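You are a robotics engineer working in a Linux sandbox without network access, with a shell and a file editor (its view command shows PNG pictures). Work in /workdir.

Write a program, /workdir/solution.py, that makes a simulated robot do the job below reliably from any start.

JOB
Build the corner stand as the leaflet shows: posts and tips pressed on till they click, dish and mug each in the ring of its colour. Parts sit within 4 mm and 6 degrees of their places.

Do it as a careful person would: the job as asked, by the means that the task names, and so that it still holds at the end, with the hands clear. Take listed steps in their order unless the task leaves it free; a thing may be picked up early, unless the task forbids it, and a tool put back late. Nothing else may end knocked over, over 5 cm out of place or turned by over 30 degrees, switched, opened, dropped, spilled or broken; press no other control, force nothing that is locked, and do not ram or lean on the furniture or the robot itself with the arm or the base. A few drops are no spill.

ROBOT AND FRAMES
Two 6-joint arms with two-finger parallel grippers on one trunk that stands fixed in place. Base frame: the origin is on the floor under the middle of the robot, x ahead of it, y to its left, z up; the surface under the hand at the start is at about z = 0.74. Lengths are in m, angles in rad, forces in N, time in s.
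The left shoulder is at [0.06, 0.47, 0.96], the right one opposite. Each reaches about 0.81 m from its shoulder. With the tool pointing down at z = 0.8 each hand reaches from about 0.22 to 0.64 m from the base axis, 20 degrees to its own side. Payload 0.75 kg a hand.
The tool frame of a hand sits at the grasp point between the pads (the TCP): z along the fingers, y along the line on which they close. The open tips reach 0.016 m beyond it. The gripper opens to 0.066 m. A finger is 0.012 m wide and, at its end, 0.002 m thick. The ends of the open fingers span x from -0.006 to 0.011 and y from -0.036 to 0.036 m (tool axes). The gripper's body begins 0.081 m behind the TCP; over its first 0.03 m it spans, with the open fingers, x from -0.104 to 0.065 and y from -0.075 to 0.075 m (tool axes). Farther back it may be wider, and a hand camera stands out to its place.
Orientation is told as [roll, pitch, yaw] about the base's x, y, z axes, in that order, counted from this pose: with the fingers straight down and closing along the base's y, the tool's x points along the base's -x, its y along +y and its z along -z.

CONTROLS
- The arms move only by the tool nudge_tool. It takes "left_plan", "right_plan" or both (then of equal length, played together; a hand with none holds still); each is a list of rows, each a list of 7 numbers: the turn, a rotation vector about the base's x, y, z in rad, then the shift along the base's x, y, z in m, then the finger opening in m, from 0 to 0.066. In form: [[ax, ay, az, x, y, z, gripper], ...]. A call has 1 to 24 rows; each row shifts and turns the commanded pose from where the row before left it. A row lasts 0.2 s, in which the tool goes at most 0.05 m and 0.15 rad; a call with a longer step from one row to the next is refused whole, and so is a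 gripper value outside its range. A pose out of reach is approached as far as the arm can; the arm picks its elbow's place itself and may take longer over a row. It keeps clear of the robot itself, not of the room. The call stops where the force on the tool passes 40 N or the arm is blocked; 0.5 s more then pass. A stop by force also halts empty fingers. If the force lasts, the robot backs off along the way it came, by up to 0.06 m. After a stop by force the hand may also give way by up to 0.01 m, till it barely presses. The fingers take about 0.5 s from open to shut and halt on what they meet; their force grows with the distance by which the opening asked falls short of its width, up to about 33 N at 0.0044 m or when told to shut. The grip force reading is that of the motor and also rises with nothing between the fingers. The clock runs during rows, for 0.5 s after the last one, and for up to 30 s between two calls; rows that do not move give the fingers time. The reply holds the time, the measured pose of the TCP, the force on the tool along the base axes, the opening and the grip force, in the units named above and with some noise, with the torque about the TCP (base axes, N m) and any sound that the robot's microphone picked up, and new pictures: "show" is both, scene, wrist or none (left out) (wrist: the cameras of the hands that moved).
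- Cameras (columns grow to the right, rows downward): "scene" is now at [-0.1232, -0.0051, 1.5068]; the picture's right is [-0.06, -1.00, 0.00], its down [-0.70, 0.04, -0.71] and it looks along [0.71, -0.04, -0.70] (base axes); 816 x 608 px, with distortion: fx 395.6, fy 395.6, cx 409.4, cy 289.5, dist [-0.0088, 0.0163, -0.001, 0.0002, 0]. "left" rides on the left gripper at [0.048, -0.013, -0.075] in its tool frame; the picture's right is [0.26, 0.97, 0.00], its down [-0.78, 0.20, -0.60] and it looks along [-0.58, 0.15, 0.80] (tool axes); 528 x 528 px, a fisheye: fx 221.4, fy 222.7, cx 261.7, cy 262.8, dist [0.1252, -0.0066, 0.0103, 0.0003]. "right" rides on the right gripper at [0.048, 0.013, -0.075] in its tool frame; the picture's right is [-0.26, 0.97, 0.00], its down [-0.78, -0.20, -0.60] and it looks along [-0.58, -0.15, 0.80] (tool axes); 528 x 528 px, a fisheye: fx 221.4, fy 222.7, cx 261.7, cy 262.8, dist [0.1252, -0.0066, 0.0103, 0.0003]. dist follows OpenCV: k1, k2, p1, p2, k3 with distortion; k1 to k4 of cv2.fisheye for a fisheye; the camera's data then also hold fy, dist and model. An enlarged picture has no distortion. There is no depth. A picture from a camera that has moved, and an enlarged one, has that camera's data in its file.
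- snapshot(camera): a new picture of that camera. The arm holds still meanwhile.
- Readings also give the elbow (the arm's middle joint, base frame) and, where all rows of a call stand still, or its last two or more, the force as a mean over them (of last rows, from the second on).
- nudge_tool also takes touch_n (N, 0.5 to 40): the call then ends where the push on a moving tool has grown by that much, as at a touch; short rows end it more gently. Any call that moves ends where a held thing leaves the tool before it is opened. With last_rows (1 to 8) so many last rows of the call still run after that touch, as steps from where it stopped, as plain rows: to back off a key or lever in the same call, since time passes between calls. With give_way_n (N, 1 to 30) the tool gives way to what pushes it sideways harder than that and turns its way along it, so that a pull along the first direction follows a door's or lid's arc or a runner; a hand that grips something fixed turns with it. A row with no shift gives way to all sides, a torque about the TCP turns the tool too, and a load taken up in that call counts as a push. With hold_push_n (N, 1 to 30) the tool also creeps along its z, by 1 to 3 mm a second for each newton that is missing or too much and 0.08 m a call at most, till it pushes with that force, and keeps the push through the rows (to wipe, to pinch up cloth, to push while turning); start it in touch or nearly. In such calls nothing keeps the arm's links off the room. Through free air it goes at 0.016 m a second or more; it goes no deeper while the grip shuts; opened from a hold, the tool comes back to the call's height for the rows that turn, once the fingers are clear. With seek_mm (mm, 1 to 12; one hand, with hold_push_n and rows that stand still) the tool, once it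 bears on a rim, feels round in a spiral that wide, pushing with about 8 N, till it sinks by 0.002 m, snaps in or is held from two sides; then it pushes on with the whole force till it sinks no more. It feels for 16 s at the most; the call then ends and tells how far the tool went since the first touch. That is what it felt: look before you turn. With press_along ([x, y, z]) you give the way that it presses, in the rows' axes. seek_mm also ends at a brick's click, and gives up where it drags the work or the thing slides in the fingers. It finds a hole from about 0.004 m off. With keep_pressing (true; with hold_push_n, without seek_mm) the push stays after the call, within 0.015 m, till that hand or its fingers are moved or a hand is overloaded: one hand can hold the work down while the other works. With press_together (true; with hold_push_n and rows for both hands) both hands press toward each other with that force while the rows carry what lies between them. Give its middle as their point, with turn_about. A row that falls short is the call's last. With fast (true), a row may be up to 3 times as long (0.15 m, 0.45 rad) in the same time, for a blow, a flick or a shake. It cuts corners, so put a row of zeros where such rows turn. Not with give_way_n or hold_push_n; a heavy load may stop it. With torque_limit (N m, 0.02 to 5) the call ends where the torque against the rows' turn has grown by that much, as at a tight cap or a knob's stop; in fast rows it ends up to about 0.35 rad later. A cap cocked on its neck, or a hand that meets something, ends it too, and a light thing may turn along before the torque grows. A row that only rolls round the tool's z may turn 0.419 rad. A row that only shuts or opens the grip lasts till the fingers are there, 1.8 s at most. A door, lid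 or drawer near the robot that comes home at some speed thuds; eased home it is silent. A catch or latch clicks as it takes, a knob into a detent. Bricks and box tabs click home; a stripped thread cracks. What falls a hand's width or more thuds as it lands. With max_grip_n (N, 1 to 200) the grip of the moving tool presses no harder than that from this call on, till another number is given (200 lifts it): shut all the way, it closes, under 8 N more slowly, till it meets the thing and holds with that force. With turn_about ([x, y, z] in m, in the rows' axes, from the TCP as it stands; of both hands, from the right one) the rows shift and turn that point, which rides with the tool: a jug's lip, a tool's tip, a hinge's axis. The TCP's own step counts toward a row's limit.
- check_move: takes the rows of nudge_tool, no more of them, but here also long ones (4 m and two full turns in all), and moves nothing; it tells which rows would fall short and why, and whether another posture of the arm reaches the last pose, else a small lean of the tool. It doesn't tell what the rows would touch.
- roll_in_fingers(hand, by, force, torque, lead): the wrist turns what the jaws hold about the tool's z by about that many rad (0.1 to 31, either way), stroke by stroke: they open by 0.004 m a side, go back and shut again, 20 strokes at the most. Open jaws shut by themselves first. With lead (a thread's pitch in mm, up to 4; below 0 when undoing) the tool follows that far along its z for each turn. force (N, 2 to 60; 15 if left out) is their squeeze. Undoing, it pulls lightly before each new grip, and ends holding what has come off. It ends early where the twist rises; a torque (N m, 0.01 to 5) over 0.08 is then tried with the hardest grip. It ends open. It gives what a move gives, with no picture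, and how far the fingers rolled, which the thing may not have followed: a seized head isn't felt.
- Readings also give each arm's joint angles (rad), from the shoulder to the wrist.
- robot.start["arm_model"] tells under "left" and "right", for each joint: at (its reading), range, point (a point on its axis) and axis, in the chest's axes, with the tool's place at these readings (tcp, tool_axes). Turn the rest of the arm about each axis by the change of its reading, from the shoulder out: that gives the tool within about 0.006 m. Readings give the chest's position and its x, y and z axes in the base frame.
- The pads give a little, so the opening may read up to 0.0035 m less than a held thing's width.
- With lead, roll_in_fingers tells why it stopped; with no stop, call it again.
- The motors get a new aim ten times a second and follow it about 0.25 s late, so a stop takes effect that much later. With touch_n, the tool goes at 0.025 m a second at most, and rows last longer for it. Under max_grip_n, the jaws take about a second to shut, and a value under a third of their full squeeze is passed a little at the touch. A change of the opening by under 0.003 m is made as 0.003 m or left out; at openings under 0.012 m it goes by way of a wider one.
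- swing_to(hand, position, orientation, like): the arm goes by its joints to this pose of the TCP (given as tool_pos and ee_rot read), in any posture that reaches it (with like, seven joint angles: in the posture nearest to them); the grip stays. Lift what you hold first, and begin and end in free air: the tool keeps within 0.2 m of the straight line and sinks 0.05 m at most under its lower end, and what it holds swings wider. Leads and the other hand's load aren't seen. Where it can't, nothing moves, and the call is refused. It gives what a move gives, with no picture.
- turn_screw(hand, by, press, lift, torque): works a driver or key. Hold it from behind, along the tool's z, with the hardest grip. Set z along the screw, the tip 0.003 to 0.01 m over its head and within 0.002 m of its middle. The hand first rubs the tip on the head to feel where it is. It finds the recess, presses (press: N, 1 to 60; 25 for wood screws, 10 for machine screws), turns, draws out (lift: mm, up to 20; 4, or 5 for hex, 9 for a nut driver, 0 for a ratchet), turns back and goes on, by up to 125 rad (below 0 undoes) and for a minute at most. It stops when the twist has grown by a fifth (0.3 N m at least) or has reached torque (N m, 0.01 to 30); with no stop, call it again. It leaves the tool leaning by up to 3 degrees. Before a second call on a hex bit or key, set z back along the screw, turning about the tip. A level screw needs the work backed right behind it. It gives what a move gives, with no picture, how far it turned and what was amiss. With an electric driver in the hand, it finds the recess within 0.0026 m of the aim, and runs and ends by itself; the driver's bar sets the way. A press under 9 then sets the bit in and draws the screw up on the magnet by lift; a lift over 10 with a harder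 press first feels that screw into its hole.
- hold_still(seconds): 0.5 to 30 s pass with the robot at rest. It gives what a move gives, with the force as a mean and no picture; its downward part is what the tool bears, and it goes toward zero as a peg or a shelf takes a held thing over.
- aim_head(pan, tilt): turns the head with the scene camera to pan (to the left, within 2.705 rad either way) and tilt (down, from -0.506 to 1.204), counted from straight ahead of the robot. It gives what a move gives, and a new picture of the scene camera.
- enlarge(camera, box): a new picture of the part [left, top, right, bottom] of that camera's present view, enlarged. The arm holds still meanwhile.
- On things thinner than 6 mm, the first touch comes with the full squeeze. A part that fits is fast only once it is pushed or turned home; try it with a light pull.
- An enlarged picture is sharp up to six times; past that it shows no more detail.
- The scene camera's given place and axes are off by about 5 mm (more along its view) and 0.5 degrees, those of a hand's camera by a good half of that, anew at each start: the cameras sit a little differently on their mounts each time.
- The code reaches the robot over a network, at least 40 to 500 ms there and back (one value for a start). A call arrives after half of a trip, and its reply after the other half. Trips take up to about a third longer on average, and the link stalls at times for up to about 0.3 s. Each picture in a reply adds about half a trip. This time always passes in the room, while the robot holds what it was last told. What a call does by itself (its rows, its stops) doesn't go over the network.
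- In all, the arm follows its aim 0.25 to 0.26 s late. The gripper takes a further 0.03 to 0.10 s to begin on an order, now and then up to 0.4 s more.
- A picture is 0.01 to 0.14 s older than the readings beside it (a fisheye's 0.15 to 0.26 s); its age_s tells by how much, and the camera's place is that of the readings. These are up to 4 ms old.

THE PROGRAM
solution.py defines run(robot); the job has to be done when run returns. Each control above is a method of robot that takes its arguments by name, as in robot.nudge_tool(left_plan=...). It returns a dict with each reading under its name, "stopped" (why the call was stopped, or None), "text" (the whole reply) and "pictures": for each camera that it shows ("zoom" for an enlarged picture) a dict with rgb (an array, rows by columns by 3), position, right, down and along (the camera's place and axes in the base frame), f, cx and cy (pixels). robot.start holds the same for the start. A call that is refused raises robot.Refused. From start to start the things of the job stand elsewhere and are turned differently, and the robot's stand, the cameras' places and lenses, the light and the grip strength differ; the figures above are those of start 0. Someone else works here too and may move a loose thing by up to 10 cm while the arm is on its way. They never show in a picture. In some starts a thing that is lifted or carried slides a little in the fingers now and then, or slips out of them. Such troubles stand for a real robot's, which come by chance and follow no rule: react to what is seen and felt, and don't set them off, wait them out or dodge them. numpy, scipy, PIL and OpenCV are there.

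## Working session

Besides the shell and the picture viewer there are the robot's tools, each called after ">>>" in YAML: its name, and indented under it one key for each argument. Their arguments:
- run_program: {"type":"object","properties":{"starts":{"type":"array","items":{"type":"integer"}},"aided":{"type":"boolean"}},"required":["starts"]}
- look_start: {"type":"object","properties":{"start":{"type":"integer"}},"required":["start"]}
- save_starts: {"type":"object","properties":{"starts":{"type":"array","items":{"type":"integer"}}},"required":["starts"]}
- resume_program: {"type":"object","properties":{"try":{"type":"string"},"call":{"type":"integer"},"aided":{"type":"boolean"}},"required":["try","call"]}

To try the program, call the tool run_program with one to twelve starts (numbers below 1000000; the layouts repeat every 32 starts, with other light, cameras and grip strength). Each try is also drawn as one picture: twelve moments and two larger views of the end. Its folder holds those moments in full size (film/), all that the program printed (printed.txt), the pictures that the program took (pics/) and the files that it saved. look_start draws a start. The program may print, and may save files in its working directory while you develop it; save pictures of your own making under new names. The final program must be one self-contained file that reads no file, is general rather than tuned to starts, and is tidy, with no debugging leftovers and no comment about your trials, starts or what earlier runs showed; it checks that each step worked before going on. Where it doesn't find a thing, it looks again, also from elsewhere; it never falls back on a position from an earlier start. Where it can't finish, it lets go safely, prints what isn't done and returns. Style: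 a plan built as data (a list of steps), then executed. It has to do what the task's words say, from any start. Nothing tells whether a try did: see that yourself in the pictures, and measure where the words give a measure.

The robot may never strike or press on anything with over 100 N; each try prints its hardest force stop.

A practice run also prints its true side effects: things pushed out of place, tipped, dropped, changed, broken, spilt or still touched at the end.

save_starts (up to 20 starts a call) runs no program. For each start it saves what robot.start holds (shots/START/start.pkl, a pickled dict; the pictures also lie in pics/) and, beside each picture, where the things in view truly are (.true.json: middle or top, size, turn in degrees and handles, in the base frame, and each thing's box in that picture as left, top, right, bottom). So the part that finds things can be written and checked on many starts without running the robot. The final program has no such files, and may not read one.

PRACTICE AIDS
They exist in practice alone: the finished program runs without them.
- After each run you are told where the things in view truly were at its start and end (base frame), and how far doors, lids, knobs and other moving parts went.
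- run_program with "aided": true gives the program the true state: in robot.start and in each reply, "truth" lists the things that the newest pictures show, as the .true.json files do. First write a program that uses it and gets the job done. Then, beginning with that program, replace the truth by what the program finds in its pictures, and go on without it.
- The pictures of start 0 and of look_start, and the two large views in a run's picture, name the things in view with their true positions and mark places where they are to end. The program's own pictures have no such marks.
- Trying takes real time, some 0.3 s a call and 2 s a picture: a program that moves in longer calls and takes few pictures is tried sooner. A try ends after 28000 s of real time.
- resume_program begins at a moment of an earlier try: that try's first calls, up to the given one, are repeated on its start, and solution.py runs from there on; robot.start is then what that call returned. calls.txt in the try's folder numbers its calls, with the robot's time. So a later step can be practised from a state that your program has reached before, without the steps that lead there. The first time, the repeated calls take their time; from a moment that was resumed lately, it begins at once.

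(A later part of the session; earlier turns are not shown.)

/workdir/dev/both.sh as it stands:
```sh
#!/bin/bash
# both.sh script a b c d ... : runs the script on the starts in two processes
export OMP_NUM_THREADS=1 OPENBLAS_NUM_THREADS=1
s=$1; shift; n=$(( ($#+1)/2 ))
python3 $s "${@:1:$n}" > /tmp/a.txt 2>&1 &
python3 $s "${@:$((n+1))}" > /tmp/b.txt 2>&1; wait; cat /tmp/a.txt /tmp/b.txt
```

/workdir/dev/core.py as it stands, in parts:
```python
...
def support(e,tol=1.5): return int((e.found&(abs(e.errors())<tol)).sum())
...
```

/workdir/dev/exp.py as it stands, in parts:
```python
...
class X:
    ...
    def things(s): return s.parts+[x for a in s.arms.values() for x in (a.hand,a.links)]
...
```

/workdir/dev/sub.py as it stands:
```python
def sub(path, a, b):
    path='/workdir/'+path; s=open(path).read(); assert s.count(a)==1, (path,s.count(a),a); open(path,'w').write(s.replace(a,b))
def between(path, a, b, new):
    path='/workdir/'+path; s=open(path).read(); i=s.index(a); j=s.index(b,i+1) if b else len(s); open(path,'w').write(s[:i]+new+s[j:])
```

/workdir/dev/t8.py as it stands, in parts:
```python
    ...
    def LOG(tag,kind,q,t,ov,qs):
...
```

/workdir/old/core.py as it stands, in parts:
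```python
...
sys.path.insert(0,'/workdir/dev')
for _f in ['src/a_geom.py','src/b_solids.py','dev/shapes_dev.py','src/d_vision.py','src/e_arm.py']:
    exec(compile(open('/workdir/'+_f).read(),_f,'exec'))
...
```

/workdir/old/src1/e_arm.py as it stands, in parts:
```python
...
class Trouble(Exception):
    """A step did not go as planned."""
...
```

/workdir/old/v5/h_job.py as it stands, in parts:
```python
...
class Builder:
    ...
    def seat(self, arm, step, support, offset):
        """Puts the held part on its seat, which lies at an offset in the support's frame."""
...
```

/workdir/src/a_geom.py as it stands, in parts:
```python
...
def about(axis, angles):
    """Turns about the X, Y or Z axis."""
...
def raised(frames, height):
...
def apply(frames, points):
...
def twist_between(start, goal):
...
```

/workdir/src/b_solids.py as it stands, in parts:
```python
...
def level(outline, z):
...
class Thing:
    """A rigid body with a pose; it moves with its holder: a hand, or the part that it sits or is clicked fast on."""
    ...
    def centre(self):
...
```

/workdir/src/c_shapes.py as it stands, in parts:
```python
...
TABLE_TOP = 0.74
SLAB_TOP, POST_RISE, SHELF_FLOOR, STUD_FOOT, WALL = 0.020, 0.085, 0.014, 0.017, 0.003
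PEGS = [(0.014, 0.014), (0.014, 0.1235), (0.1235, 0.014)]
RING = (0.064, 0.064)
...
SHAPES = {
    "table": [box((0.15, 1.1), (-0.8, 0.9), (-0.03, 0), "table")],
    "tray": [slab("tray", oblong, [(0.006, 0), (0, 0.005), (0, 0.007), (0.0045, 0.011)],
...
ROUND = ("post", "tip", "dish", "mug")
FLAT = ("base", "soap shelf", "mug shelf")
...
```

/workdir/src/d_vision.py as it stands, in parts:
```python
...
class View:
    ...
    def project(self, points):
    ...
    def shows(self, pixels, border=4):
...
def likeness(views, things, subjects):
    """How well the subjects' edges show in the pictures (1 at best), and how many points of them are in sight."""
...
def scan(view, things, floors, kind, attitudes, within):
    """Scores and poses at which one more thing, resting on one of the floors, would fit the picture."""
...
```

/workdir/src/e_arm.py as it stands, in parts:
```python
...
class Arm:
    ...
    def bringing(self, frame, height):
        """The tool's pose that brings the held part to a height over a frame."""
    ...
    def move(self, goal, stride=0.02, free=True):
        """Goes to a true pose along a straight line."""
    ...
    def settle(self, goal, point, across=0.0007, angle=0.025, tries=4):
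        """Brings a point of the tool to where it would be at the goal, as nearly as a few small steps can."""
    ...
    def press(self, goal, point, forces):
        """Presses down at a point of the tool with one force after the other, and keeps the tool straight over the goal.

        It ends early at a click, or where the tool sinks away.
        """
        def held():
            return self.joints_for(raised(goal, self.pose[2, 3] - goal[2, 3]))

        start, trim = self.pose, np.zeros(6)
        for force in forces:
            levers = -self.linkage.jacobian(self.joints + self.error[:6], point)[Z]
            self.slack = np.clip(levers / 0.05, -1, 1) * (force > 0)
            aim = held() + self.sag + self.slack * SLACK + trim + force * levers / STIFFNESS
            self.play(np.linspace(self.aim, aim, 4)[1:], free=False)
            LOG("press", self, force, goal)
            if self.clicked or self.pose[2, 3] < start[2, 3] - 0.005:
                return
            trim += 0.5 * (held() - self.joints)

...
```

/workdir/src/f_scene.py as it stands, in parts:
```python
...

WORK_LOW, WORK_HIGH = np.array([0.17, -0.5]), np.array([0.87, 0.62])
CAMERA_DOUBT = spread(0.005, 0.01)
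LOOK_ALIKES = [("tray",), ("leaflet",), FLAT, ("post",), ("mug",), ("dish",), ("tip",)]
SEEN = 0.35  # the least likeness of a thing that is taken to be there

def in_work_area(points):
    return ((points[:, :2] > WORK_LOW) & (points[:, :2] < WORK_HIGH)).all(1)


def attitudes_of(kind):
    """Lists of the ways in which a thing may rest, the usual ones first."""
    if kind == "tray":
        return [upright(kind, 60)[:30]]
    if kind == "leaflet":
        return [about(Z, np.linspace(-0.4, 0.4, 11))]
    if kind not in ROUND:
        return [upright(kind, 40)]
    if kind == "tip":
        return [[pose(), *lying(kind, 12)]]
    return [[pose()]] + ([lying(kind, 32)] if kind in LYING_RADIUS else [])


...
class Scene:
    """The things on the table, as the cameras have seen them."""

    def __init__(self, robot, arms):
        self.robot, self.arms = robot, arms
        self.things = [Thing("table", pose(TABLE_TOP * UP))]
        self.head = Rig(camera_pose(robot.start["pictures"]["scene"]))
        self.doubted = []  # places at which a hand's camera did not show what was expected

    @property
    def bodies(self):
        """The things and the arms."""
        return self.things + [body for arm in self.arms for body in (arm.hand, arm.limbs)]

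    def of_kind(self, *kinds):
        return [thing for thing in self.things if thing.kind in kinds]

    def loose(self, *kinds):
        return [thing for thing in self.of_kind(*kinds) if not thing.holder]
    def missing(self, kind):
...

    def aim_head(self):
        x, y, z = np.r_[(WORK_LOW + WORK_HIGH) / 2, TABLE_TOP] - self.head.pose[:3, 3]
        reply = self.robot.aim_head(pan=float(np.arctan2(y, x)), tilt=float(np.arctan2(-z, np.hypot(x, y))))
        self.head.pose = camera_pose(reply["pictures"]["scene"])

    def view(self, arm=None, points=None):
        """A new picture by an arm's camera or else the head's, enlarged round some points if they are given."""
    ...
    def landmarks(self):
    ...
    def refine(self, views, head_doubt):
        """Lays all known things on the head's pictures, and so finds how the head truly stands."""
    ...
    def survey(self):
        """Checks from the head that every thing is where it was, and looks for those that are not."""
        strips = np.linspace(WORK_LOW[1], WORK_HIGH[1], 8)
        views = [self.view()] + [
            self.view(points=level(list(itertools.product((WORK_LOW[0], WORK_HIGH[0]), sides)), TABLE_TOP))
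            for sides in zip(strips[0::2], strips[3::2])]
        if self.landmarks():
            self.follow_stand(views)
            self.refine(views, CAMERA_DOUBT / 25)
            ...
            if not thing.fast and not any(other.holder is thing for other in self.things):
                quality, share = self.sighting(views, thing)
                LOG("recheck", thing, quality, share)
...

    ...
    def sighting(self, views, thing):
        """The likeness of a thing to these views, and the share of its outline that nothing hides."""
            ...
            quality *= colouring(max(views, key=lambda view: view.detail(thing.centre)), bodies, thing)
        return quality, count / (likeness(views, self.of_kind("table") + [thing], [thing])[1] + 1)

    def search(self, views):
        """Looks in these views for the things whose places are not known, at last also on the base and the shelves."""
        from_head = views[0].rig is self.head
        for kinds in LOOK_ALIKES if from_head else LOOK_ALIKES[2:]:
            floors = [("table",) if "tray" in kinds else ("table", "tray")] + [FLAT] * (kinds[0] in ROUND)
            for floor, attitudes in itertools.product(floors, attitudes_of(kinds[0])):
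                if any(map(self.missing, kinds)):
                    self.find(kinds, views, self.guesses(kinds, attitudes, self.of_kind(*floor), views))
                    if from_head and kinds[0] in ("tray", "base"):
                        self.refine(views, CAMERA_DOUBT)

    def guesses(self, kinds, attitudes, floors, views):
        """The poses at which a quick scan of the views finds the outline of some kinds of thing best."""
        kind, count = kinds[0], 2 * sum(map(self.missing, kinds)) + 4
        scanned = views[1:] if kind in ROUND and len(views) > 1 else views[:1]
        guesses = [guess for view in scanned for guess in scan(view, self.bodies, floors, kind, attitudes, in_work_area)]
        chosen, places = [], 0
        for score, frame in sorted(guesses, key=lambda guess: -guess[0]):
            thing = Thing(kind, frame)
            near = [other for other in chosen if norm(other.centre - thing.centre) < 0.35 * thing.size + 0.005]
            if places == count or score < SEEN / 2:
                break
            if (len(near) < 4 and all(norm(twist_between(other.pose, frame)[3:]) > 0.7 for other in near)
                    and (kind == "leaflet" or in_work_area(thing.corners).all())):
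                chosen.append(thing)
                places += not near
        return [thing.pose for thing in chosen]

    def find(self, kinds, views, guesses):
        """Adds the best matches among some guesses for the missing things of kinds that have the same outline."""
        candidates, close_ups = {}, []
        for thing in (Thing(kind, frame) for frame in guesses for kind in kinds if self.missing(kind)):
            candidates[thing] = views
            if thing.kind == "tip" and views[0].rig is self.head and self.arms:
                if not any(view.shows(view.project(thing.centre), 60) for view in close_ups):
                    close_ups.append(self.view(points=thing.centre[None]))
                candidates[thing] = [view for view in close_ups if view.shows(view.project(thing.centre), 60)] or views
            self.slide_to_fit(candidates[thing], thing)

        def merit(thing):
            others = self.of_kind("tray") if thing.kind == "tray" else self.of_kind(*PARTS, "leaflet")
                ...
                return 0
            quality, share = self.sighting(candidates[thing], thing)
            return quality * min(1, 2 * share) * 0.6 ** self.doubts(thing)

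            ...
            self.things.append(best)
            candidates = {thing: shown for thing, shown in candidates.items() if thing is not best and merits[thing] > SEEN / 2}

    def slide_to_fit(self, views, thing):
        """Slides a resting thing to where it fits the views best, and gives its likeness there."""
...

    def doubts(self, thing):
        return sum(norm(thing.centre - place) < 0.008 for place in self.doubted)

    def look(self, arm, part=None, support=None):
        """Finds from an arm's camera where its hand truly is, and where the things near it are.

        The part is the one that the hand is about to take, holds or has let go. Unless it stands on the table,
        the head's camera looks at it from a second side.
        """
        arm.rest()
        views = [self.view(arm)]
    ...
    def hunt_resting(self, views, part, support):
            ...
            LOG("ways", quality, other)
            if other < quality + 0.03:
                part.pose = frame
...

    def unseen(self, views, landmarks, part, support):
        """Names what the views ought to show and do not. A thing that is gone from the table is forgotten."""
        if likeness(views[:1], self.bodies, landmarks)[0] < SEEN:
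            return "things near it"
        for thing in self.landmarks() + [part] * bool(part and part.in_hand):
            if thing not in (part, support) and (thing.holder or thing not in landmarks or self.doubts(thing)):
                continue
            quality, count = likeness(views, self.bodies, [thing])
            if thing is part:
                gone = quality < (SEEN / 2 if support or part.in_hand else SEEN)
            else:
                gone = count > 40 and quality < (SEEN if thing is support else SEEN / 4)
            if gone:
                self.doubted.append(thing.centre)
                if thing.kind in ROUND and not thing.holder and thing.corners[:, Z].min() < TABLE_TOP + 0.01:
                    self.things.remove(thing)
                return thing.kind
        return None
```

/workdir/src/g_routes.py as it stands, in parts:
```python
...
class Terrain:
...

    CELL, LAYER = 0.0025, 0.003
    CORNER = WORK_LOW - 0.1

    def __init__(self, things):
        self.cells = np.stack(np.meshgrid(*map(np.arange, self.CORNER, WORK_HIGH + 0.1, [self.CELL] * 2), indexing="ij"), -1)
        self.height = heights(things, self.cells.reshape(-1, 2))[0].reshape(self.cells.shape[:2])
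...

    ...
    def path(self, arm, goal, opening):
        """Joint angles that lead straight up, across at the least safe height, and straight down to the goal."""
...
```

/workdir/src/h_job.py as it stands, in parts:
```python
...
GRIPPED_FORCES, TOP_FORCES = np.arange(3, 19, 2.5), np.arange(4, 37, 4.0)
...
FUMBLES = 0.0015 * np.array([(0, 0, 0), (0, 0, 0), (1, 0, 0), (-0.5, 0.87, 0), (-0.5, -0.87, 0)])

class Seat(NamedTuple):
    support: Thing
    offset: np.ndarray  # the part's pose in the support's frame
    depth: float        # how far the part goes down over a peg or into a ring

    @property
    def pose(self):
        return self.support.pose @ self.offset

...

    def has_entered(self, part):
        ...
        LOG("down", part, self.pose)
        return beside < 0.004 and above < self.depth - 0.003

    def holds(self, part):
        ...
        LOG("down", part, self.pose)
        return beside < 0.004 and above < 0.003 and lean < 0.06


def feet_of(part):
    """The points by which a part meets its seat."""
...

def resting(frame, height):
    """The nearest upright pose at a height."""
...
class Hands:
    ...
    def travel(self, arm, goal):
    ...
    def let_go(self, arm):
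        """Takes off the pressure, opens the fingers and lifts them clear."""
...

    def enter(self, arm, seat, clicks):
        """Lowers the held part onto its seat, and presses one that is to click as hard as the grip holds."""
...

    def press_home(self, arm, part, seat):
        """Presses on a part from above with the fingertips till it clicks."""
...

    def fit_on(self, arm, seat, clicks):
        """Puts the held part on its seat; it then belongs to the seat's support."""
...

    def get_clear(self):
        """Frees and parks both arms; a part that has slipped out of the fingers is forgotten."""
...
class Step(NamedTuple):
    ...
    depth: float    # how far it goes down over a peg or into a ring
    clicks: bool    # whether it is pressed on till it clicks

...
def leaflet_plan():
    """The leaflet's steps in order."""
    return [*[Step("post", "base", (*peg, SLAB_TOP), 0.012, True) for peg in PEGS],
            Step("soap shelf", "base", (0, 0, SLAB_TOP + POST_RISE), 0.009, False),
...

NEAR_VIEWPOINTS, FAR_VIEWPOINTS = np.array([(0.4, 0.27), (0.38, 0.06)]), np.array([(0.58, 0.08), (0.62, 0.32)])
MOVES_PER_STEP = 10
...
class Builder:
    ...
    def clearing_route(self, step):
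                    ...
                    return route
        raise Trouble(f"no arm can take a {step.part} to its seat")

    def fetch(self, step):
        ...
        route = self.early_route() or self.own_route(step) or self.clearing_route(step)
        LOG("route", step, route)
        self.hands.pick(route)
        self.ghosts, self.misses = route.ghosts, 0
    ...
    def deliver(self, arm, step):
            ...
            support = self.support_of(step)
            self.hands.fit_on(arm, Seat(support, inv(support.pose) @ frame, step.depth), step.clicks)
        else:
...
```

```bash
cd /workdir && python3 - <<'E'
import sys; sys.path.insert(0,'dev')
from sub import *
sub('src/c_shapes.py','"table": [box((0.15, 1.1), (-0.8, 0.9), (-0.03, 0), "table")],','"table": [box((-0.2, 0.6), (-0.65, 0.65), (-0.03, 0), "table")],  # from midway between the trays')
between('src/f_scene.py','WORK_LOW, WORK_HIGH =','CAMERA_DOUBT =','''REACH_LOW, REACH_HIGH = np.array([0.17, -0.7]), np.array([0.87, 0.85])
''')
between('src/f_scene.py','def in_work_area','def attitudes_of','')
sub('src/f_scene.py','''        self.things = [Thing("table", pose(TABLE_TOP * UP))]
''','''        self.table = Thing("table", pose((0.4, 0.08, TABLE_TOP)))
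        self.things = [self.table]
''')
between('src/f_scene.py','    def aim_head','        reply = self.robot.aim_head','''    def work_area(self):
        """The near right and the far left corner of the part of the table that the arms can reach."""
        corners = self.table.corners[:, :2]
        return np.maximum(corners.min(0) + 0.01, REACH_LOW), np.minimum(corners.max(0) - 0.01, REACH_HIGH)

    def in_work_area(self, points):
        low, high = self.work_area()
        return ((points[:, :2] > low) & (points[:, :2] < high)).all(1)

    def aim_head(self):
        x, y, z = np.r_[np.mean(self.work_area(), axis=0), TABLE_TOP] - self.head.pose[:3, 3]
''')
between('src/f_scene.py','        strips = np.linspace(WORK_LOW','        if self.landmarks():','''        low, high = self.work_area()
        strips = np.linspace(low[Y], high[Y], 10)
        views = [self.view()] + [self.view(points=level(list(itertools.product((low[X], high[X]), sides)), TABLE_TOP))
                                 for sides in zip(strips[0::2], strips[3::2])]
''')
sub('src/f_scene.py','''likeness(views, self.of_kind("table") + [thing], [thing])''','''likeness(views, [self.table, thing], [thing])''')
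between('src/f_scene.py','    def search(self, views):','        def merit(thing):','''    def search(self, views):
        """Looks in these views for the things whose places are not known, at last also on the base and the shelves."""
        from_head = views[0].rig is self.head
        for kinds in LOOK_ALIKES if from_head else LOOK_ALIKES[2:]:
            grounds = [("table",) if "tray" in kinds else ("table", "tray")] + [FLAT] * (kinds[0] in ROUND)
            for ground, attitudes in itertools.product(grounds, attitudes_of(kinds[0])):
                if not any(map(self.missing, kinds)):
                    break
                guess = functools.partial(self.guesses, kinds, attitudes, self.of_kind(*ground))
                shown, guesses = views, guess(views[1:] if from_head and kinds[0] in ROUND else views[:1])
                if from_head and "tip" in kinds and self.arms:
                    shown = self.close_ups(guesses)
                    guesses = guess(shown)
                self.find(kinds, shown, guesses)
                if from_head and kinds[0] in ("tray", "base"):
                    self.refine(views, CAMERA_DOUBT)
                if "tray" in kinds and not self.missing("tray"):
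                    self.table.pose = pose(np.mean([tray.place for tray in self.of_kind("tray")], axis=0))

    def close_ups(self, things):
        views = []
        for thing in things:
            if not any(view.shows(view.project(thing.centre), 60) for view in views):
                views.append(self.view(points=thing.centre[None]))
        return views

    def guesses(self, kinds, attitudes, floors, views):
        """Things at the poses at which a quick scan of the views finds their outline best."""
        kind, count = kinds[0], 2 * sum(map(self.missing, kinds)) + 4
        scanned = [guess for view in views for guess in scan(view, self.bodies, floors, kind, attitudes, self.in_work_area)]
        chosen, places = [], 0
        for score, frame in sorted(scanned, key=lambda guess: -guess[0]):
            thing = Thing(kind, frame)
            near = [other for other in chosen if norm(other.centre - thing.centre) < 0.35 * thing.size + 0.005]
            if places == count or score < SEEN / 2:
                break
            if (len(near) < 4 and all(norm(twist_between(other.pose, frame)[3:]) > 0.7 for other in near)
                    and (kind not in ROUND or self.in_work_area(thing.corners).all())):
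                chosen.append(thing)
                places += not near
        return chosen

    def find(self, kinds, views, guesses):
        """Adds the best matches among some guesses for the missing things of kinds that have the same outline."""
        candidates = [Thing(kind, guess.pose) for guess in guesses for kind in kinds if self.missing(kind)]
        for thing in candidates:
            self.slide_to_fit(views, thing)

''')
sub('src/f_scene.py','self.sighting(candidates[thing], thing)','self.sighting(views, thing)')
sub('src/f_scene.py','candidates = {thing: shown for thing, shown in candidates.items() if thing is not best and merits[thing] > SEEN / 2}','candidates = [thing for thing in candidates if thing is not best and merits[thing] > SEEN / 2]')
sub('src/f_scene.py','if other < quality + 0.03:','if other < quality + 0.05:')
between('src/f_scene.py','    def doubts(self, thing):','    def look(self','''    def doubts(self, thing):
        return sum(norm(thing.centre - place) < 0.008 for place in self.doubted)

    def doubt(self, thing):
        """Notes that a thing may not be where it was seen; a small one on the table is then looked for anew."""
        self.doubted.append(thing.centre)
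        if thing.kind in ROUND and not thing.holder and thing.corners[:, Z].min() < TABLE_TOP + 0.01:
            self.things.remove(thing)

''')
between('src/f_scene.py','    def unseen(self',None,'''    def unseen(self, views, landmarks, part, support):
        """Names what the views ought to show and do not; away from the table the other parts do not matter."""
        if likeness(views[:1], self.bodies, landmarks)[0] < SEEN:
            return "things near it"
        others = [thing for thing in landmarks if not (support or thing.holder or self.doubts(thing))]
        for thing in filter(None, [part, support, *others]):
            quality, count = likeness(views, self.bodies, [thing])
            if thing is part:
                gone = quality < (SEEN / 2 if support or part.in_hand else SEEN)
            else:
                gone = count > 40 and quality < (SEEN if thing is support else SEEN / 4)
            if gone:
                self.doubt(thing)
                return thing.kind
        return None
''')
sub('src/g_routes.py','CORNER = WORK_LOW - 0.1','CORNER = REACH_LOW - 0.05')
sub('src/g_routes.py','self.CORNER, WORK_HIGH + 0.1,','self.CORNER, REACH_HIGH + 0.1,')

between('src/h_job.py','class Seat(NamedTuple):','    @property\n    def pose','''class Seat(NamedTuple):
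    support: Thing
    offset: np.ndarray  # the part's pose in the support's frame
    depth: float
    tight: float

''')
sub('src/h_job.py','above < self.depth - 0.003','above < (self.depth + self.tight) / 2 + 0.0015')
sub('src/h_job.py','above < 0.003 and lean','above < self.depth / 2 and lean')
between('src/h_job.py','    def enter(self','    def press_home','''    def enter(self, arm, seat):
        """Lowers the held part over its peg or into its ring, as far as it goes freely."""
        part = arm.held
        self.travel(arm, arm.bringing(seat.pose, seat.depth + 0.035))
        self.scene.look(arm, part, seat.support)
        for fumble in pose(FUMBLES):
            for height in (0.014, 0.007):
                arm.move(arm.bringing(seat.pose, seat.depth + height), stride=0.01)
                self.scene.look(arm, part, seat.support)
            goal, foot = fumble @ arm.bringing(seat.pose, seat.tight), held_foot(arm)
            arm.settle(raised(goal, seat.depth - seat.tight + 0.004), foot, angle=0.025 if part.kind in ROUND else 0.009, tries=5)
            LOG("hover", arm, part, seat.pose)
            arm.move(pose(apply(goal, foot) - apply(arm.pose, foot)) @ arm.pose, stride=0.005, free=False)
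            arm.press(arm.pose, foot, [1.5])
            if not arm.clicked and part.kind != "tip":  # too little of a tip shows once it is down
                self.scene.look(arm, part, seat.support)
            if arm.clicked or seat.has_entered(part):
                return
        raise Trouble(f"the {part.kind} does not go down onto its seat")

    def press_in_grip(self, arm, seat):
        """Sets the held part straight on its peg, and presses as hard as the grip holds."""
        goal, foot = arm.bringing(seat.pose, 0), held_foot(arm)
        arm.press(pose(apply(arm.pose, foot) - apply(goal, foot)) @ goal, foot, GRIPPED_FORCES)

''')
between('src/h_job.py','    def fit_on(self','    def get_clear','''    def fit_on(self, arm, seat):
        """Puts the held part on its seat; it then belongs to the seat's support.

        A part that has been pressed is never lifted again: it would take a shelf up with it.
        """
        part, arm.clicked = arm.held, False
        try:
            self.enter(arm, seat)
            try:
                if seat.tight and not arm.clicked:
                    self.press_in_grip(arm, seat)
            finally:
                self.let_go(arm)
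            part.pose = resting(part.pose, seat.pose[2, 3])
            if not seat.tight:
                self.scene.look(arm, part, seat.support)
                if not seat.holds(part):
                    raise Trouble(f"the {part.kind} does not sit in its place")
                part.pose, part.holder = resting(part.pose, seat.pose[2, 3]), seat.support
            elif not arm.clicked:
                self.press_home(arm, part, seat)
        finally:
            if seat.tight and arm.clicked:
                part.pose, part.holder, part.fast, arm.held = seat.pose, seat.support, True, None

''')
sub('src/h_job.py','''def resting(frame''','''def held_foot(arm):
    """The middle of the held part's feet, in the tool's frame."""
    return apply(inv(arm.pose) @ arm.held.pose, feet_of(arm.held).mean(0))


def resting(frame''')
sub('src/h_job.py','''    clicks: bool    # whether it is pressed on till it clicks''','''    tight: float    # how much of that takes a firm push, which ends in a click''')
between('src/h_job.py','    return [*[Step("post", "base"','NEAR_VIEWPOINTS,','''    return [*[Step("post", "base", (*peg, SLAB_TOP), depth=0.012, tight=0.001) for peg in PEGS],
            Step("soap shelf", "base", (0, 0, SLAB_TOP + POST_RISE), depth=0.009, tight=0),
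            Step("dish", "soap shelf", (*RING, SHELF_FLOOR), depth=0.006, tight=0),
            *[Step("post", "soap shelf", (*peg, STUD_FOOT), depth=0.012, tight=0.001) for peg in PEGS],
            Step("mug shelf", "soap shelf", (0, 0, STUD_FOOT + POST_RISE), depth=0.009, tight=0),
            *[Step("tip", "mug shelf", (*peg, STUD_FOOT), depth=0.009, tight=0.005) for peg in PEGS],
            Step("mug", "mug shelf", (*RING, SHELF_FLOOR), depth=0.006, tight=0)]


''')
sub('src/h_job.py','Seat(support, inv(support.pose) @ frame, step.depth), step.clicks)','Seat(support, inv(support.pose) @ frame, step.depth, step.tight))')
sub('src/h_job.py','''        raise Trouble(f"no arm can take a {step.part} to its seat")
''','''        return None
''')
sub('src/h_job.py','''        LOG("route", step, route)
''','''        if not route:
            for part in self.scene.loose(step.part):
                self.scene.doubt(part)
            raise Trouble(f"no arm can take a {step.part} to its seat")
        LOG("route", step, route)
''')
sub('src/e_arm.py','self.pose[2, 3] < start[2, 3] - 0.005','self.pose[2, 3] < start[2, 3] - 0.007')
E
grep -n "WORK_\|in_work_area" src/*.py dev/t8.py dev/t10.py; time dev/both.sh dev/t8.py 2 3 4 7 10 13 15 18 21 25 30 31
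```

```text
src/f_scene.py:68:    def in_work_area(self, points):
src/f_scene.py:174:        scanned = [guess for view in views for guess in scan(view, self.bodies, floors, kind, attitudes, self.in_work_area)]
src/f_scene.py:182:                    and (kind not in ROUND or self.in_work_area(thing.corners).all())):
2 38s tray 0.75 0.61 | leaflet 0.80 | mug shelf 0.86 | base 0.80 | soap shelf 0.79 | post 0.72 0.63 0.61 0.58 0.55 0.56 | mug 0.71 | dish 0.80 | tip 0.66 0.64 0.50
3 37s tray X0.80 0.54 | leaflet 0.85 | mug shelf 0.90 | base 0.89 | soap shelf 0.79 | post 0.67 0.64 0.62 0.61 0.61 0.54 | mug 0.76 | dish 0.79 | tip 0.69 0.60 0.60
4 37s tray X0.77 X0.39 | leaflet 0.64 | soap shelf 0.93 | mug shelf 0.88 | base 0.88 | post 0.66 0.64 0.58 0.53 0.50 0.50 | mug 0.88 | dish 0.76 | tip 0.71 0.67 0.59
7 28s tray 0.84 0.67 | leaflet 0.97 | base 0.92 | mug shelf 0.64 | soap shelf 0.61 | post 0.71 0.68 0.62 0.62 0.62 0.61 | mug 0.73 | dish 0.79 | tip 0.62 0.57 0.41
10 27s tray 0.82 0.80 | leaflet 0.87 | soap shelf 0.97 | base 0.93 | mug shelf 0.93 | post 0.67 0.65 0.63 0.64 0.58 0.58 | mug 0.81 | dish 0.78 | tip 0.77 0.74 0.55
13 23s tray 0.73 0.66 | leaflet 0.97 | soap shelf 0.98 | mug shelf 0.95 | base 0.91 | post 0.68 0.60 0.58 0.58 0.57 0.59 | mug 0.89 | dish 0.75 | tip 0.73 0.69 0.64
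15 30s tray X0.47 0.42 | leaflet 0.78 | soap shelf 0.88 | mug shelf 0.76 | base 0.65 | post 0.63 0.63 0.59 0.57 0.57 0.51 | mug 0.83 | dish 0.77 | tip 0.63a 0.59 0.49
18 35s tray 0.77 0.67 | leaflet 0.79 | soap shelf 0.95 | mug shelf 0.75 | base 0.69 | post 0.70 0.67 0.66 0.63 0.64 0.63 | mug 0.82 | dish 0.78 | tip 0.67 0.64a 0.57
21 31s tray 0.77 0.53 | leaflet 0.83 | mug shelf 0.90 | base 0.90 | soap shelf 0.78 | post 0.62 0.57 0.54 0.51 0.51 0.48 | mug 0.84 | dish 0.84 | tip 0.68 0.59 0.52
25 31s tray X0.81 0.76 | leaflet 0.67 | soap shelf 0.97 | mug shelf 0.91 | base 0.87 | post 0.69 0.64 0.67 0.63 0.58 0.55 | mug 0.86 | dish 0.76 | tip 0.72 0.71 0.69
30 29s tray X0.76 X0.58 | leaflet 0.81 | soap shelf 0.95 | base 0.80 | mug shelf 0.78 | post 0.61 0.65 0.58 0.58 0.64 0.57 | mug 0.88 | dish 0.68 | tip 0.71a 0.69 0.67a
31 24s tray 0.82 0.68 | leaflet 0.84 | soap shelf 0.96 | mug shelf 0.93 | base 0.88 | post 0.64 0.63 0.63 0.60 0.63 0.57 | mug 0.77 | dish 0.81 | tip 0.80 0.73 0.48a
real	3m10.671s
user	6m8.386s
sys	0m1.052s
```

```bash
cd /workdir && python3 - <<'E'
import sys; sys.path.insert(0,'dev')
from sub import *
between('src/f_scene.py','        if part.lies:\n            quality, frame','        return doubt\n','''        if part.lies:
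            ways = [part.pose, pose(part.centre) @ about(Z, np.pi) @ pose(-part.centre) @ part.pose]
            ways += [pose(part.centre - LYING_RADIUS["tip"] * UP)] * (part.kind == "tip")
            fits = []
            for way in ways:
                part.pose = way
                fits.append((self.slide_to_fit(views, part) + 0.05 * (way is ways[0]), part.pose))
            LOG("ways", [round(fitted[0], 2) for fitted in fits])
            part.pose = max(fits, key=lambda fitted: fitted[0])[1]
''')
E
sed -i 's/WORK_LOW/REACH_LOW/g;s/WORK_HIGH/REACH_HIGH/g' dev/t10.py
timeout 300 dev/both.sh dev/t10.py 4 31 | cut -c1-250 | tail -8
```

```text
    ~~~~~~^^^^^^^^^^^^
  File "src/h_job.py", line 375, in carry_out
    self.deliver(self.holding_arm(), step)
    ~~~~~~~~~~~~^^^^^^^^^^^^^^^^^^^^^^^^^^
  File "src/h_job.py", line 362, in deliver
    self.hands.fit_on(arm, Seat(support, inv(support.pose) @ frame, step.depth, step.tight))
    ~~~~~~~~~~~~~~~~~^^^^^^^^^^^^^^^^^^^^^^^^^^^^^^^^^^^^^^^^^^^^^^^^^^^^^^^^^^^^^^^^^^^^^^^
TypeError: fit_on() missing 1 required positional argument: 'clicks'
```

>>> run_program:
  starts: [2,3,4,31,7,10,13,15]
  aided: true

```text
start 2: the program ran to its end; ended at 1054 s after 703 calls; force stops 0; side effects: none; picture: runs/025_start2/film.png
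truly, at the start (base frame, m): marble stand base middle [0.45, -0.008, 0.756], turned -94.0 degrees; soap shelf middle [0.341, 0.199, 0.759], turned -89.0 degrees; mug shelf middle [0.511, 0.202, 0.758], turned -89.0 degrees; round soap dish middle [0.545, -0.271, 0.757], turned -134.0 degrees; tooth mug middle [0.66, -0.342, 0.777], turned -160.0 degrees; bamboo post middle [0.462, -0.224, 0.792], turned -93.0 degrees; bamboo post middle [0.46, -0.279, 0.792], turned -93.0 degrees; bamboo post middle [0.457, -0.334, 0.792], turned -93.0 degrees; bamboo post middle [0.398, -0.221, 0.792], turned -93.0 degrees; bamboo post middle [0.395, -0.276, 0.792], turned -93.0 degrees; bamboo post middle [0.393, -0.331, 0.792], turned -93.0 degrees; post tip middle [0.395, -0.154, 0.749], turned -8.0 degrees; post tip middle [0.569, -0.139, 0.751], turned -107.0 degrees; post tip middle [0.288, -0.327, 0.756], turned 43.0 degrees; black post tray middle [0.425, -0.277, 0.747], turned -93.0 degrees; black shelf tray middle [0.426, 0.201, 0.745], turned -89.0 degrees
truly, at the end (base frame, m): marble stand base middle [0.449, -0.009, 0.756], turned -95.0 degrees; soap shelf middle [0.45, -0.009, 0.86], turned -95.0 degrees; mug shelf middle [0.45, -0.009, 0.96], turned -94.0 degrees; round soap dish middle [0.457, -0.004, 0.871], turned 179.0 degrees; tooth mug middle [0.66, -0.342, 0.777], turned -160.0 degrees; bamboo post middle [0.401, 0.051, 0.807], turned -25.0 degrees; bamboo post middle [0.501, -0.066, 0.807], turned -84.0 degrees; bamboo post middle [0.502, -0.066, 0.909], turned -150.0 degrees; bamboo post middle [0.401, 0.051, 0.909], turned 66.0 degrees; post tip middle [0.27, -0.118, 0.749], turned -166.0 degrees; post tip middle [0.51, 0.043, 0.976], turned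 -113.0 degrees; post tip middle [0.503, -0.066, 0.976], turned -139.0 degrees; black post tray middle [0.425, -0.277, 0.747], turned -93.0 degrees
Trouble: the right camera does not show the post where expected
Trouble: the right camera does not show the dish where expected
Trouble: the left arm stopped: stopped in row 5 (left hand): the held thing left the tool; the commanded pose is now the measured one
Trouble: the right camera does not show the tip where expected
Trouble: the right arm stopped: stopped in row 6 (right hand): the held thing left the tool; the commanded pose is now the measured one
CRASH in colouring
  File "src/d_vision.py", line 23, in sample
    if t['tilt']>80 and k=='tip': P=flat_pose(c[0],c[1],0.74,np.pi/2)@lying('tip',1)[0]
       ^^^^^^^^^^^^^^^^^^^^^^^^^^^^^^^^^^^^^^^^^^^^^^^^^^^^^^^^^^^^^^^^^^^^^^^^^^^^^^^^
ValueError: cannot reshape array of size 0 into shape (0,newaxis)

start 3: the program ran to its end; ended at 1089 s after 670 calls; force stops 0; side effects: none; picture: runs/025_start3/film.png
truly, at the start (base frame, m): marble stand base middle [0.416, 0.199, 0.756], turned -76.0 degrees; soap shelf middle [0.367, 0.415, 0.759], turned -87.0 degrees; mug shelf middle [0.536, 0.424, 0.758], turned -87.0 degrees; round soap dish middle [0.563, -0.017, 0.757], turned -90.0 degrees; tooth mug middle [0.7, -0.077, 0.777], turned 25.0 degrees; bamboo post middle [0.48, -0.005, 0.792], turned -90.0 degrees; bamboo post middle [0.48, -0.06, 0.792], turned -90.0 degrees; bamboo post middle [0.48, -0.115, 0.792], turned -90.0 degrees; bamboo post middle [0.415, -0.005, 0.792], turned -90.0 degrees; bamboo post middle [0.415, -0.06, 0.792], turned -90.0 degrees; bamboo post middle [0.415, -0.115, 0.792], turned -90.0 degrees;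 post tip middle [0.359, -0.096, 0.756], turned -170.0 degrees; post tip middle [0.477, 0.05, 0.751], turned 93.0 degrees; post tip middle [0.288, -0.031, 0.756], turned -168.0 degrees; black post tray middle [0.445, -0.06, 0.747], turned -90.0 degrees; black shelf tray middle [0.452, 0.419, 0.745], turned -87.0 degrees
truly, at the end (base frame, m): marble stand base middle [0.416, 0.199, 0.756], turned -76.0 degrees; soap shelf middle [0.415, 0.199, 0.86], turned -76.0 degrees; mug shelf middle [0.415, 0.2, 0.96], turned -76.0 degrees; round soap dish middle [0.421, 0.208, 0.871], turned -178.0 degrees; tooth mug middle [0.418, 0.208, 0.999], turned -2.0 degrees; bamboo post middle [0.351, 0.241, 0.807], turned 101.0 degrees; bamboo post middle [0.35, 0.241, 0.909], turned 58.0 degrees; bamboo post middle [0.483, 0.162, 0.807], turned -61.0 degrees; bamboo post middle [0.483, 0.162, 0.909], turned -25.0 degrees; post tip middle [0.35, 0.242, 0.976], turned 171.0 degrees; post tip middle [0.455, 0.268, 0.976], turned 105.0 degrees; post tip middle [0.482, 0.162, 0.976], turned -157.0 degrees; black shelf tray middle [0.452, 0.419, 0.745], turned -87.0 degrees
Trouble: the left camera does not show the tip where expected
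Trouble: the left camera does not show the post where expected
Trouble: the left camera does not show the post where expected
The stand is built.

start 4: the program ran to its end; ended at 1468 s after 832 calls; force stops 0; side effects: none; picture: runs/025_start4/film.png
truly, at the start (base frame, m): marble stand base middle [0.448, 0.189, 0.756], turned -88.0 degrees; soap shelf middle [0.366, 0.397, 0.759], turned -90.0 degrees; mug shelf middle [0.536, 0.398, 0.758], turned -90.0 degrees; round soap dish middle [0.563, -0.017, 0.757], turned -90.0 degrees; tooth mug middle [0.563, -0.103, 0.782], turned -90.0 degrees; bamboo post middle [0.48, -0.005, 0.792], turned -90.0 degrees; bamboo post middle [0.48, -0.06, 0.792], turned -90.0 degrees; bamboo post middle [0.48, -0.115, 0.792], turned -90.0 degrees; bamboo post middle [0.415, -0.005, 0.792], turned -90.0 degrees; bamboo post middle [0.415, -0.06, 0.792], turned -90.0 degrees; bamboo post middle [0.415, -0.115, 0.792], turned -90.0 degrees; post tip middle [0.3, 0.054, 0.751], turned -54.0 degrees; post tip middle [0.482, 0.062, 0.751], turned 176.0 degrees; post tip middle [0.319, 0.004, 0.756], turned -92.0 degrees; black post tray middle [0.445, -0.06, 0.747], turned -90.0 degrees; black shelf tray middle [0.451, 0.397, 0.745], turned -90.0 degrees
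truly, at the end (base frame, m): marble stand base middle [0.448, 0.189, 0.756], turned -88.0 degrees; soap shelf middle [0.448, 0.19, 0.86], turned -88.0 degrees; mug shelf middle [0.449, 0.19, 0.96], turned -88.0 degrees; round soap dish middle [0.455, 0.197, 0.871], turned 22.0 degrees; tooth mug middle [0.454, 0.196, 0.999], turned -36.0 degrees; bamboo post middle [0.393, 0.244, 0.807], turned 91.0 degrees; bamboo post middle [0.394, 0.245, 0.909], turned 49.0 degrees; bamboo post middle [0.505, 0.138, 0.807], turned -63.0 degrees; bamboo post middle [0.506, 0.139, 0.909], turned -42.0 degrees; post tip middle [0.394, 0.245, 0.975], turned -10.0 degrees; post tip middle [0.503, 0.248, 0.976], turned -170.0 degrees; post tip middle [0.506, 0.139, 0.976], turned -167.0 degrees; black shelf tray middle [0.451, 0.397, 0.745], turned -90.0 degrees
Trouble: the left camera does not show the post where expected
Trouble: the left camera does not show the post where expected
Trouble: the left camera does not show the things near it where expected
Trouble: the left camera does not show the things near it where expected
Trouble: the left camera does not show the things near it where expected
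Trouble: the left camera does not show the things near it where expected
Trouble: the left camera does not show the things near it where expected
Trouble: the left camera does not show the things near it where expected
Trouble: the left camera does not show the things near it where expected
The stand is built.

start 31: the program ran to its end; ended at 52 s after 16 calls; force stops 0; side effects: none; picture: runs/025_start31/film.png
truly, at the start (base frame, m): marble stand base middle [0.423, 0.069, 0.756], turned -113.0 degrees; soap shelf middle [0.348, 0.308, 0.759], turned -89.0 degrees; mug shelf middle [0.518, 0.312, 0.758], turned -89.0 degrees; round soap dish middle [0.675, -0.224, 0.752], turned 143.0 degrees; tooth mug middle [0.563, -0.203, 0.782], turned -90.0 degrees; bamboo post middle [0.48, -0.105, 0.792], turned -90.0 degrees; bamboo post middle [0.48, -0.16, 0.792], turned -90.0 degrees; bamboo post middle [0.48, -0.215, 0.792], turned -90.0 degrees; bamboo post middle [0.415, -0.105, 0.792], turned -90.0 degrees; bamboo post middle [0.415, -0.16, 0.792], turned -90.0 degrees; bamboo post middle [0.415, -0.215, 0.792], turned -90.0 degrees; post tip middle [0.443, -0.036, 0.749], turned -177.0 degrees; post tip middle [0.299, -0.132, 0.756], turned 149.0 degrees; post tip middle [0.372, -0.118, 0.756], turned 139.0 degrees; black post tray middle [0.445, -0.16, 0.747], turned -90.0 degrees; black shelf tray middle [0.433, 0.31, 0.745], turned -89.0 degrees
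truly, at the end (base frame, m): marble stand base middle [0.423, 0.069, 0.756], turned -113.0 degrees; soap shelf middle [0.348, 0.308, 0.759], turned -89.0 degrees; mug shelf middle [0.518, 0.312, 0.758], turned -89.0 degrees; round soap dish middle [0.675, -0.224, 0.752], turned 143.0 degrees; tooth mug middle [0.563, -0.203, 0.782], turned -90.0 degrees; bamboo post middle [0.48, -0.105, 0.792], turned -90.0 degrees; bamboo post middle [0.48, -0.16, 0.792], turned -90.0 degrees; bamboo post middle [0.48, -0.215, 0.792], turned -90.0 degrees; bamboo post middle [0.415, -0.105, 0.792], turned -90.0 degrees; bamboo post middle [0.415, -0.16, 0.792], turned -90.0 degrees; bamboo post middle [0.415, -0.215, 0.792], turned -90.0 degrees; post tip middle [0.443, -0.036, 0.749], turned -177.0 degrees; post tip middle [0.299, -0.132, 0.756], turned 149.0 degrees; post tip middle [0.372, -0.118, 0.756], turned 139.0 degrees; black shelf tray middle [0.433, 0.31, 0.745], turned -89.0 degrees
CRASH in colouring
  File "src/d_vision.py", line 23, in sample
    if t['tilt']>80 and k=='tip': P=flat_pose(c[0],c[1],0.74,np.pi/2)@lying('tip',1)[0]
       ^^^^^^^^^^^^^^^^^^^^^^^^^^^^^^^^^^^^^^^^^^^^^^^^^^^^^^^^^^^^^^^^^^^^^^^^^^^^^^^^
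ValueError: cannot reshape array of size 0 into shape (0,newaxis)

start 7: the program ran to its end; ended at 1100 s after 651 calls; force stops 0; side effects: none; picture: runs/025_start7/film.png
truly, at the start (base frame, m): marble stand base middle [0.429, 0.021, 0.756], turned -101.0 degrees; soap shelf middle [0.352, 0.262, 0.759], turned -89.0 degrees; mug shelf middle [0.522, 0.264, 0.758], turned -89.0 degrees; round soap dish middle [0.542, -0.238, 0.757], turned -76.0 degrees; tooth mug middle [0.719, -0.26, 0.777], turned -93.0 degrees; bamboo post middle [0.469, -0.167, 0.792], turned -89.0 degrees; bamboo post middle [0.47, -0.222, 0.792], turned -89.0 degrees; bamboo post middle [0.471, -0.277, 0.792], turned -89.0 degrees; bamboo post middle [0.404, -0.168, 0.792], turned -89.0 degrees; bamboo post middle [0.405, -0.223, 0.792], turned -89.0 degrees; bamboo post middle [0.406, -0.278, 0.792], turned -89.0 degrees; post tip middle [0.364, -0.18, 0.756], turned -113.0 degrees; post tip middle [0.326, -0.088, 0.751], turned -179.0 degrees; post tip middle [0.299, -0.242, 0.756], turned 147.0 degrees; black shelf tray middle [0.437, 0.263, 0.745], turned -89.0 degrees; black post tray middle [0.435, -0.223, 0.747], turned -89.0 degrees
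truly, at the end (base frame, m): marble stand base middle [0.429, 0.021, 0.756], turned -101.0 degrees; soap shelf middle [0.429, 0.02, 0.86], turned -101.0 degrees; mug shelf middle [0.429, 0.019, 0.96], turned -101.0 degrees; round soap dish middle [0.436, 0.026, 0.871], turned -17.0 degrees; tooth mug middle [0.434, 0.024, 0.999], turned -111.0 degrees; bamboo post middle [0.387, 0.086, 0.807], turned -20.0 degrees; bamboo post middle [0.474, -0.042, 0.807], turned -87.0 degrees; bamboo post middle [0.474, -0.042, 0.909], turned 2.0 degrees; bamboo post middle [0.387, 0.085, 0.909], turned 53.0 degrees; post tip middle [0.473, -0.043, 0.976], turned 21.0 degrees; post tip middle [0.387, 0.083, 0.976], turned -135.0 degrees; post tip middle [0.494, 0.064, 0.976], turned -64.0 degrees; black shelf tray middle [0.437, 0.263, 0.745], turned -89.0 degrees
Trouble: the tip lies another way round
Trouble: the right camera does not show the mug where expected
The stand is built.

start 10: the program ran to its end; ended at 907 s after 600 calls; force stops 0; side effects: none; picture: runs/025_start10/film.png
truly, at the start (base frame, m): marble stand base middle [0.432, 0.065, 0.756], turned -92.0 degrees; soap shelf middle [0.36, 0.32, 0.759], turned -90.0 degrees; mug shelf middle [0.53, 0.32, 0.758], turned -90.0 degrees; round soap dish middle [0.562, -0.122, 0.757], turned -90.0 degrees; tooth mug middle [0.587, -0.23, 0.782], turned 78.0 degrees; bamboo post middle [0.479, -0.11, 0.792], turned -90.0 degrees; bamboo post middle [0.479, -0.165, 0.792], turned -90.0 degrees; bamboo post middle [0.48, -0.22, 0.792], turned -90.0 degrees; bamboo post middle [0.414, -0.111, 0.792], turned -90.0 degrees; bamboo post middle [0.414, -0.166, 0.792], turned -90.0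 degrees; bamboo post middle [0.415, -0.221, 0.792], turned -90.0 degrees; post tip middle [0.426, -0.045, 0.751], turned 121.0 degrees; post tip middle [0.322, -0.175, 0.756], turned -123.0 degrees; post tip middle [0.378, -0.167, 0.756], turned 89.0 degrees; black post tray middle [0.444, -0.166, 0.747], turned -90.0 degrees; black shelf tray middle [0.445, 0.32, 0.745], turned -90.0 degrees
truly, at the end (base frame, m): marble stand base middle [0.431, 0.065, 0.756], turned -91.0 degrees; soap shelf middle [0.43, 0.065, 0.86], turned -91.0 degrees; mug shelf middle [0.43, 0.066, 0.96], turned -91.0 degrees; round soap dish middle [0.436, 0.072, 0.871], turned -54.0 degrees; tooth mug middle [0.436, 0.072, 0.999], turned 42.0 degrees; bamboo post middle [0.486, 0.012, 0.807], turned -127.0 degrees; bamboo post middle [0.378, 0.122, 0.807], turned -118.0 degrees; bamboo post middle [0.486, 0.012, 0.909], turned 172.0 degrees; bamboo post middle [0.487, 0.121, 0.807], turned -31.0 degrees; bamboo post middle [0.487, 0.121, 0.909], turned -140.0 degrees; bamboo post middle [0.378, 0.122, 0.909], turned 157.0 degrees; post tip middle [0.377, 0.122, 0.975], turned 78.0 degrees; post tip middle [0.485, 0.122, 0.977], turned -115.0 degrees; post tip middle [0.485, 0.012, 0.976], turned -20.0 degrees; black shelf tray middle [0.445, 0.32, 0.745], turned -90.0 degrees
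The stand is built.

start 13: the program ran to its end; ended at 49 s after 14 calls; force stops 0; side effects: none; picture: runs/025_start13/film.png
truly, at the start (base frame, m): marble stand base middle [0.456, 0.044, 0.756], turned -116.0 degrees; soap shelf middle [0.365, 0.254, 0.759], turned -87.0 degrees; mug shelf middle [0.535, 0.262, 0.758], turned -87.0 degrees; round soap dish middle [0.563, -0.167, 0.757], turned -90.0 degrees; tooth mug middle [0.563, -0.253, 0.782], turned -90.0 degrees; bamboo post middle [0.48, -0.155, 0.792], turned -90.0 degrees; bamboo post middle [0.48, -0.21, 0.792], turned -90.0 degrees; bamboo post middle [0.48, -0.265, 0.792], turned -90.0 degrees; bamboo post middle [0.415, -0.155, 0.792], turned -90.0 degrees; bamboo post middle [0.415, -0.21, 0.792], turned -90.0 degrees; bamboo post middle [0.415, -0.265, 0.792], turned -90.0 degrees; post tip middle [0.377, -0.164, 0.756], turned 169.0 degrees; post tip middle [0.31, -0.278, 0.756], turned 78.0 degrees; post tip middle [0.42, -0.093, 0.751], turned -139.0 degrees; black shelf tray middle [0.45, 0.258, 0.745], turned -87.0 degrees; black post tray middle [0.445, -0.21, 0.747], turned -90.0 degrees
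truly, at the end (base frame, m): marble stand base middle [0.456, 0.044, 0.756], turned -116.0 degrees; soap shelf middle [0.365, 0.254, 0.759], turned -87.0 degrees; mug shelf middle [0.535, 0.262, 0.758], turned -87.0 degrees; round soap dish middle [0.563, -0.167, 0.757], turned -90.0 degrees; tooth mug middle [0.563, -0.253, 0.782], turned -90.0 degrees; bamboo post middle [0.48, -0.155, 0.792], turned -90.0 degrees; bamboo post middle [0.48, -0.21, 0.792], turned -90.0 degrees; bamboo post middle [0.48, -0.265, 0.792], turned -90.0 degrees; bamboo post middle [0.415, -0.155, 0.792], turned -90.0 degrees; bamboo post middle [0.415, -0.21, 0.792], turned -90.0 degrees; bamboo post middle [0.415, -0.265, 0.792], turned -90.0 degrees; post tip middle [0.377, -0.164, 0.756], turned 169.0 degrees; post tip middle [0.31, -0.278, 0.756], turned 78.0 degrees; post tip middle [0.42, -0.093, 0.751], turned -139.0 degrees; black shelf tray middle [0.45, 0.258, 0.745], turned -87.0 degrees
CRASH in colouring
  File "src/d_vision.py", line 23, in sample
    if t['tilt']>80 and k=='tip': P=flat_pose(c[0],c[1],0.74,np.pi/2)@lying('tip',1)[0]
       ^^^^^^^^^^^^^^^^^^^^^^^^^^^^^^^^^^^^^^^^^^^^^^^^^^^^^^^^^^^^^^^^^^^^^^^^^^^^^^^^
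ValueError: cannot reshape array of size 0 into shape (0,newaxis)

start 15: the program ran to its end; ended at 1034 s after 601 calls; force stops 0; side effects: none; picture: runs/025_start15/film.png
truly, at the start (base frame, m): marble stand base middle [0.51, 0.015, 0.756], turned -68.0 degrees; soap shelf middle [0.401, 0.252, 0.759], turned -92.0 degrees; mug shelf middle [0.571, 0.247, 0.758], turned -92.0 degrees; round soap dish middle [0.613, -0.167, 0.757], turned -90.0 degrees; tooth mug middle [0.596, -0.256, 0.782], turned -15.0 degrees; bamboo post middle [0.53, -0.155, 0.792], turned -90.0 degrees; bamboo post middle [0.53, -0.21, 0.792], turned -90.0 degrees; bamboo post middle [0.53, -0.265, 0.792], turned -90.0 degrees; bamboo post middle [0.465, -0.155, 0.792], turned -90.0 degrees; bamboo post middle [0.465, -0.21, 0.792], turned -90.0 degrees; bamboo post middle [0.465, -0.265, 0.792], turned -90.0 degrees; post tip middle [0.337, -0.177, 0.756], turned -90.0 degrees; post tip middle [0.369, -0.094, 0.751], turned -42.0 degrees; post tip middle [0.412, -0.274, 0.756], turned 147.0 degrees; black post tray middle [0.495, -0.21, 0.747], turned -90.0 degrees; black shelf tray middle [0.486, 0.25, 0.745], turned -92.0 degrees
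truly, at the end (base frame, m): marble stand base middle [0.509, 0.015, 0.756], turned -68.0 degrees; soap shelf middle [0.509, 0.015, 0.86], turned -68.0 degrees; mug shelf middle [0.509, 0.015, 0.96], turned -68.0 degrees; round soap dish middle [0.512, 0.022, 0.871], turned -49.0 degrees; tooth mug middle [0.512, 0.024, 0.999], turned -50.0 degrees; bamboo post middle [0.54, 0.088, 0.807], turned -136.0 degrees; bamboo post middle [0.439, 0.046, 0.807], turned -119.0 degrees; bamboo post middle [0.439, 0.047, 0.909], turned -173.0 degrees; bamboo post middle [0.54, 0.088, 0.909], turned -180.0 degrees; post tip middle [0.439, 0.047, 0.976], turned 134.0 degrees; post tip middle [0.54, 0.088, 0.975], turned -38.0 degrees; post tip middle [0.581, -0.013, 0.976], turned 20.0 degrees
The stand is built.
```

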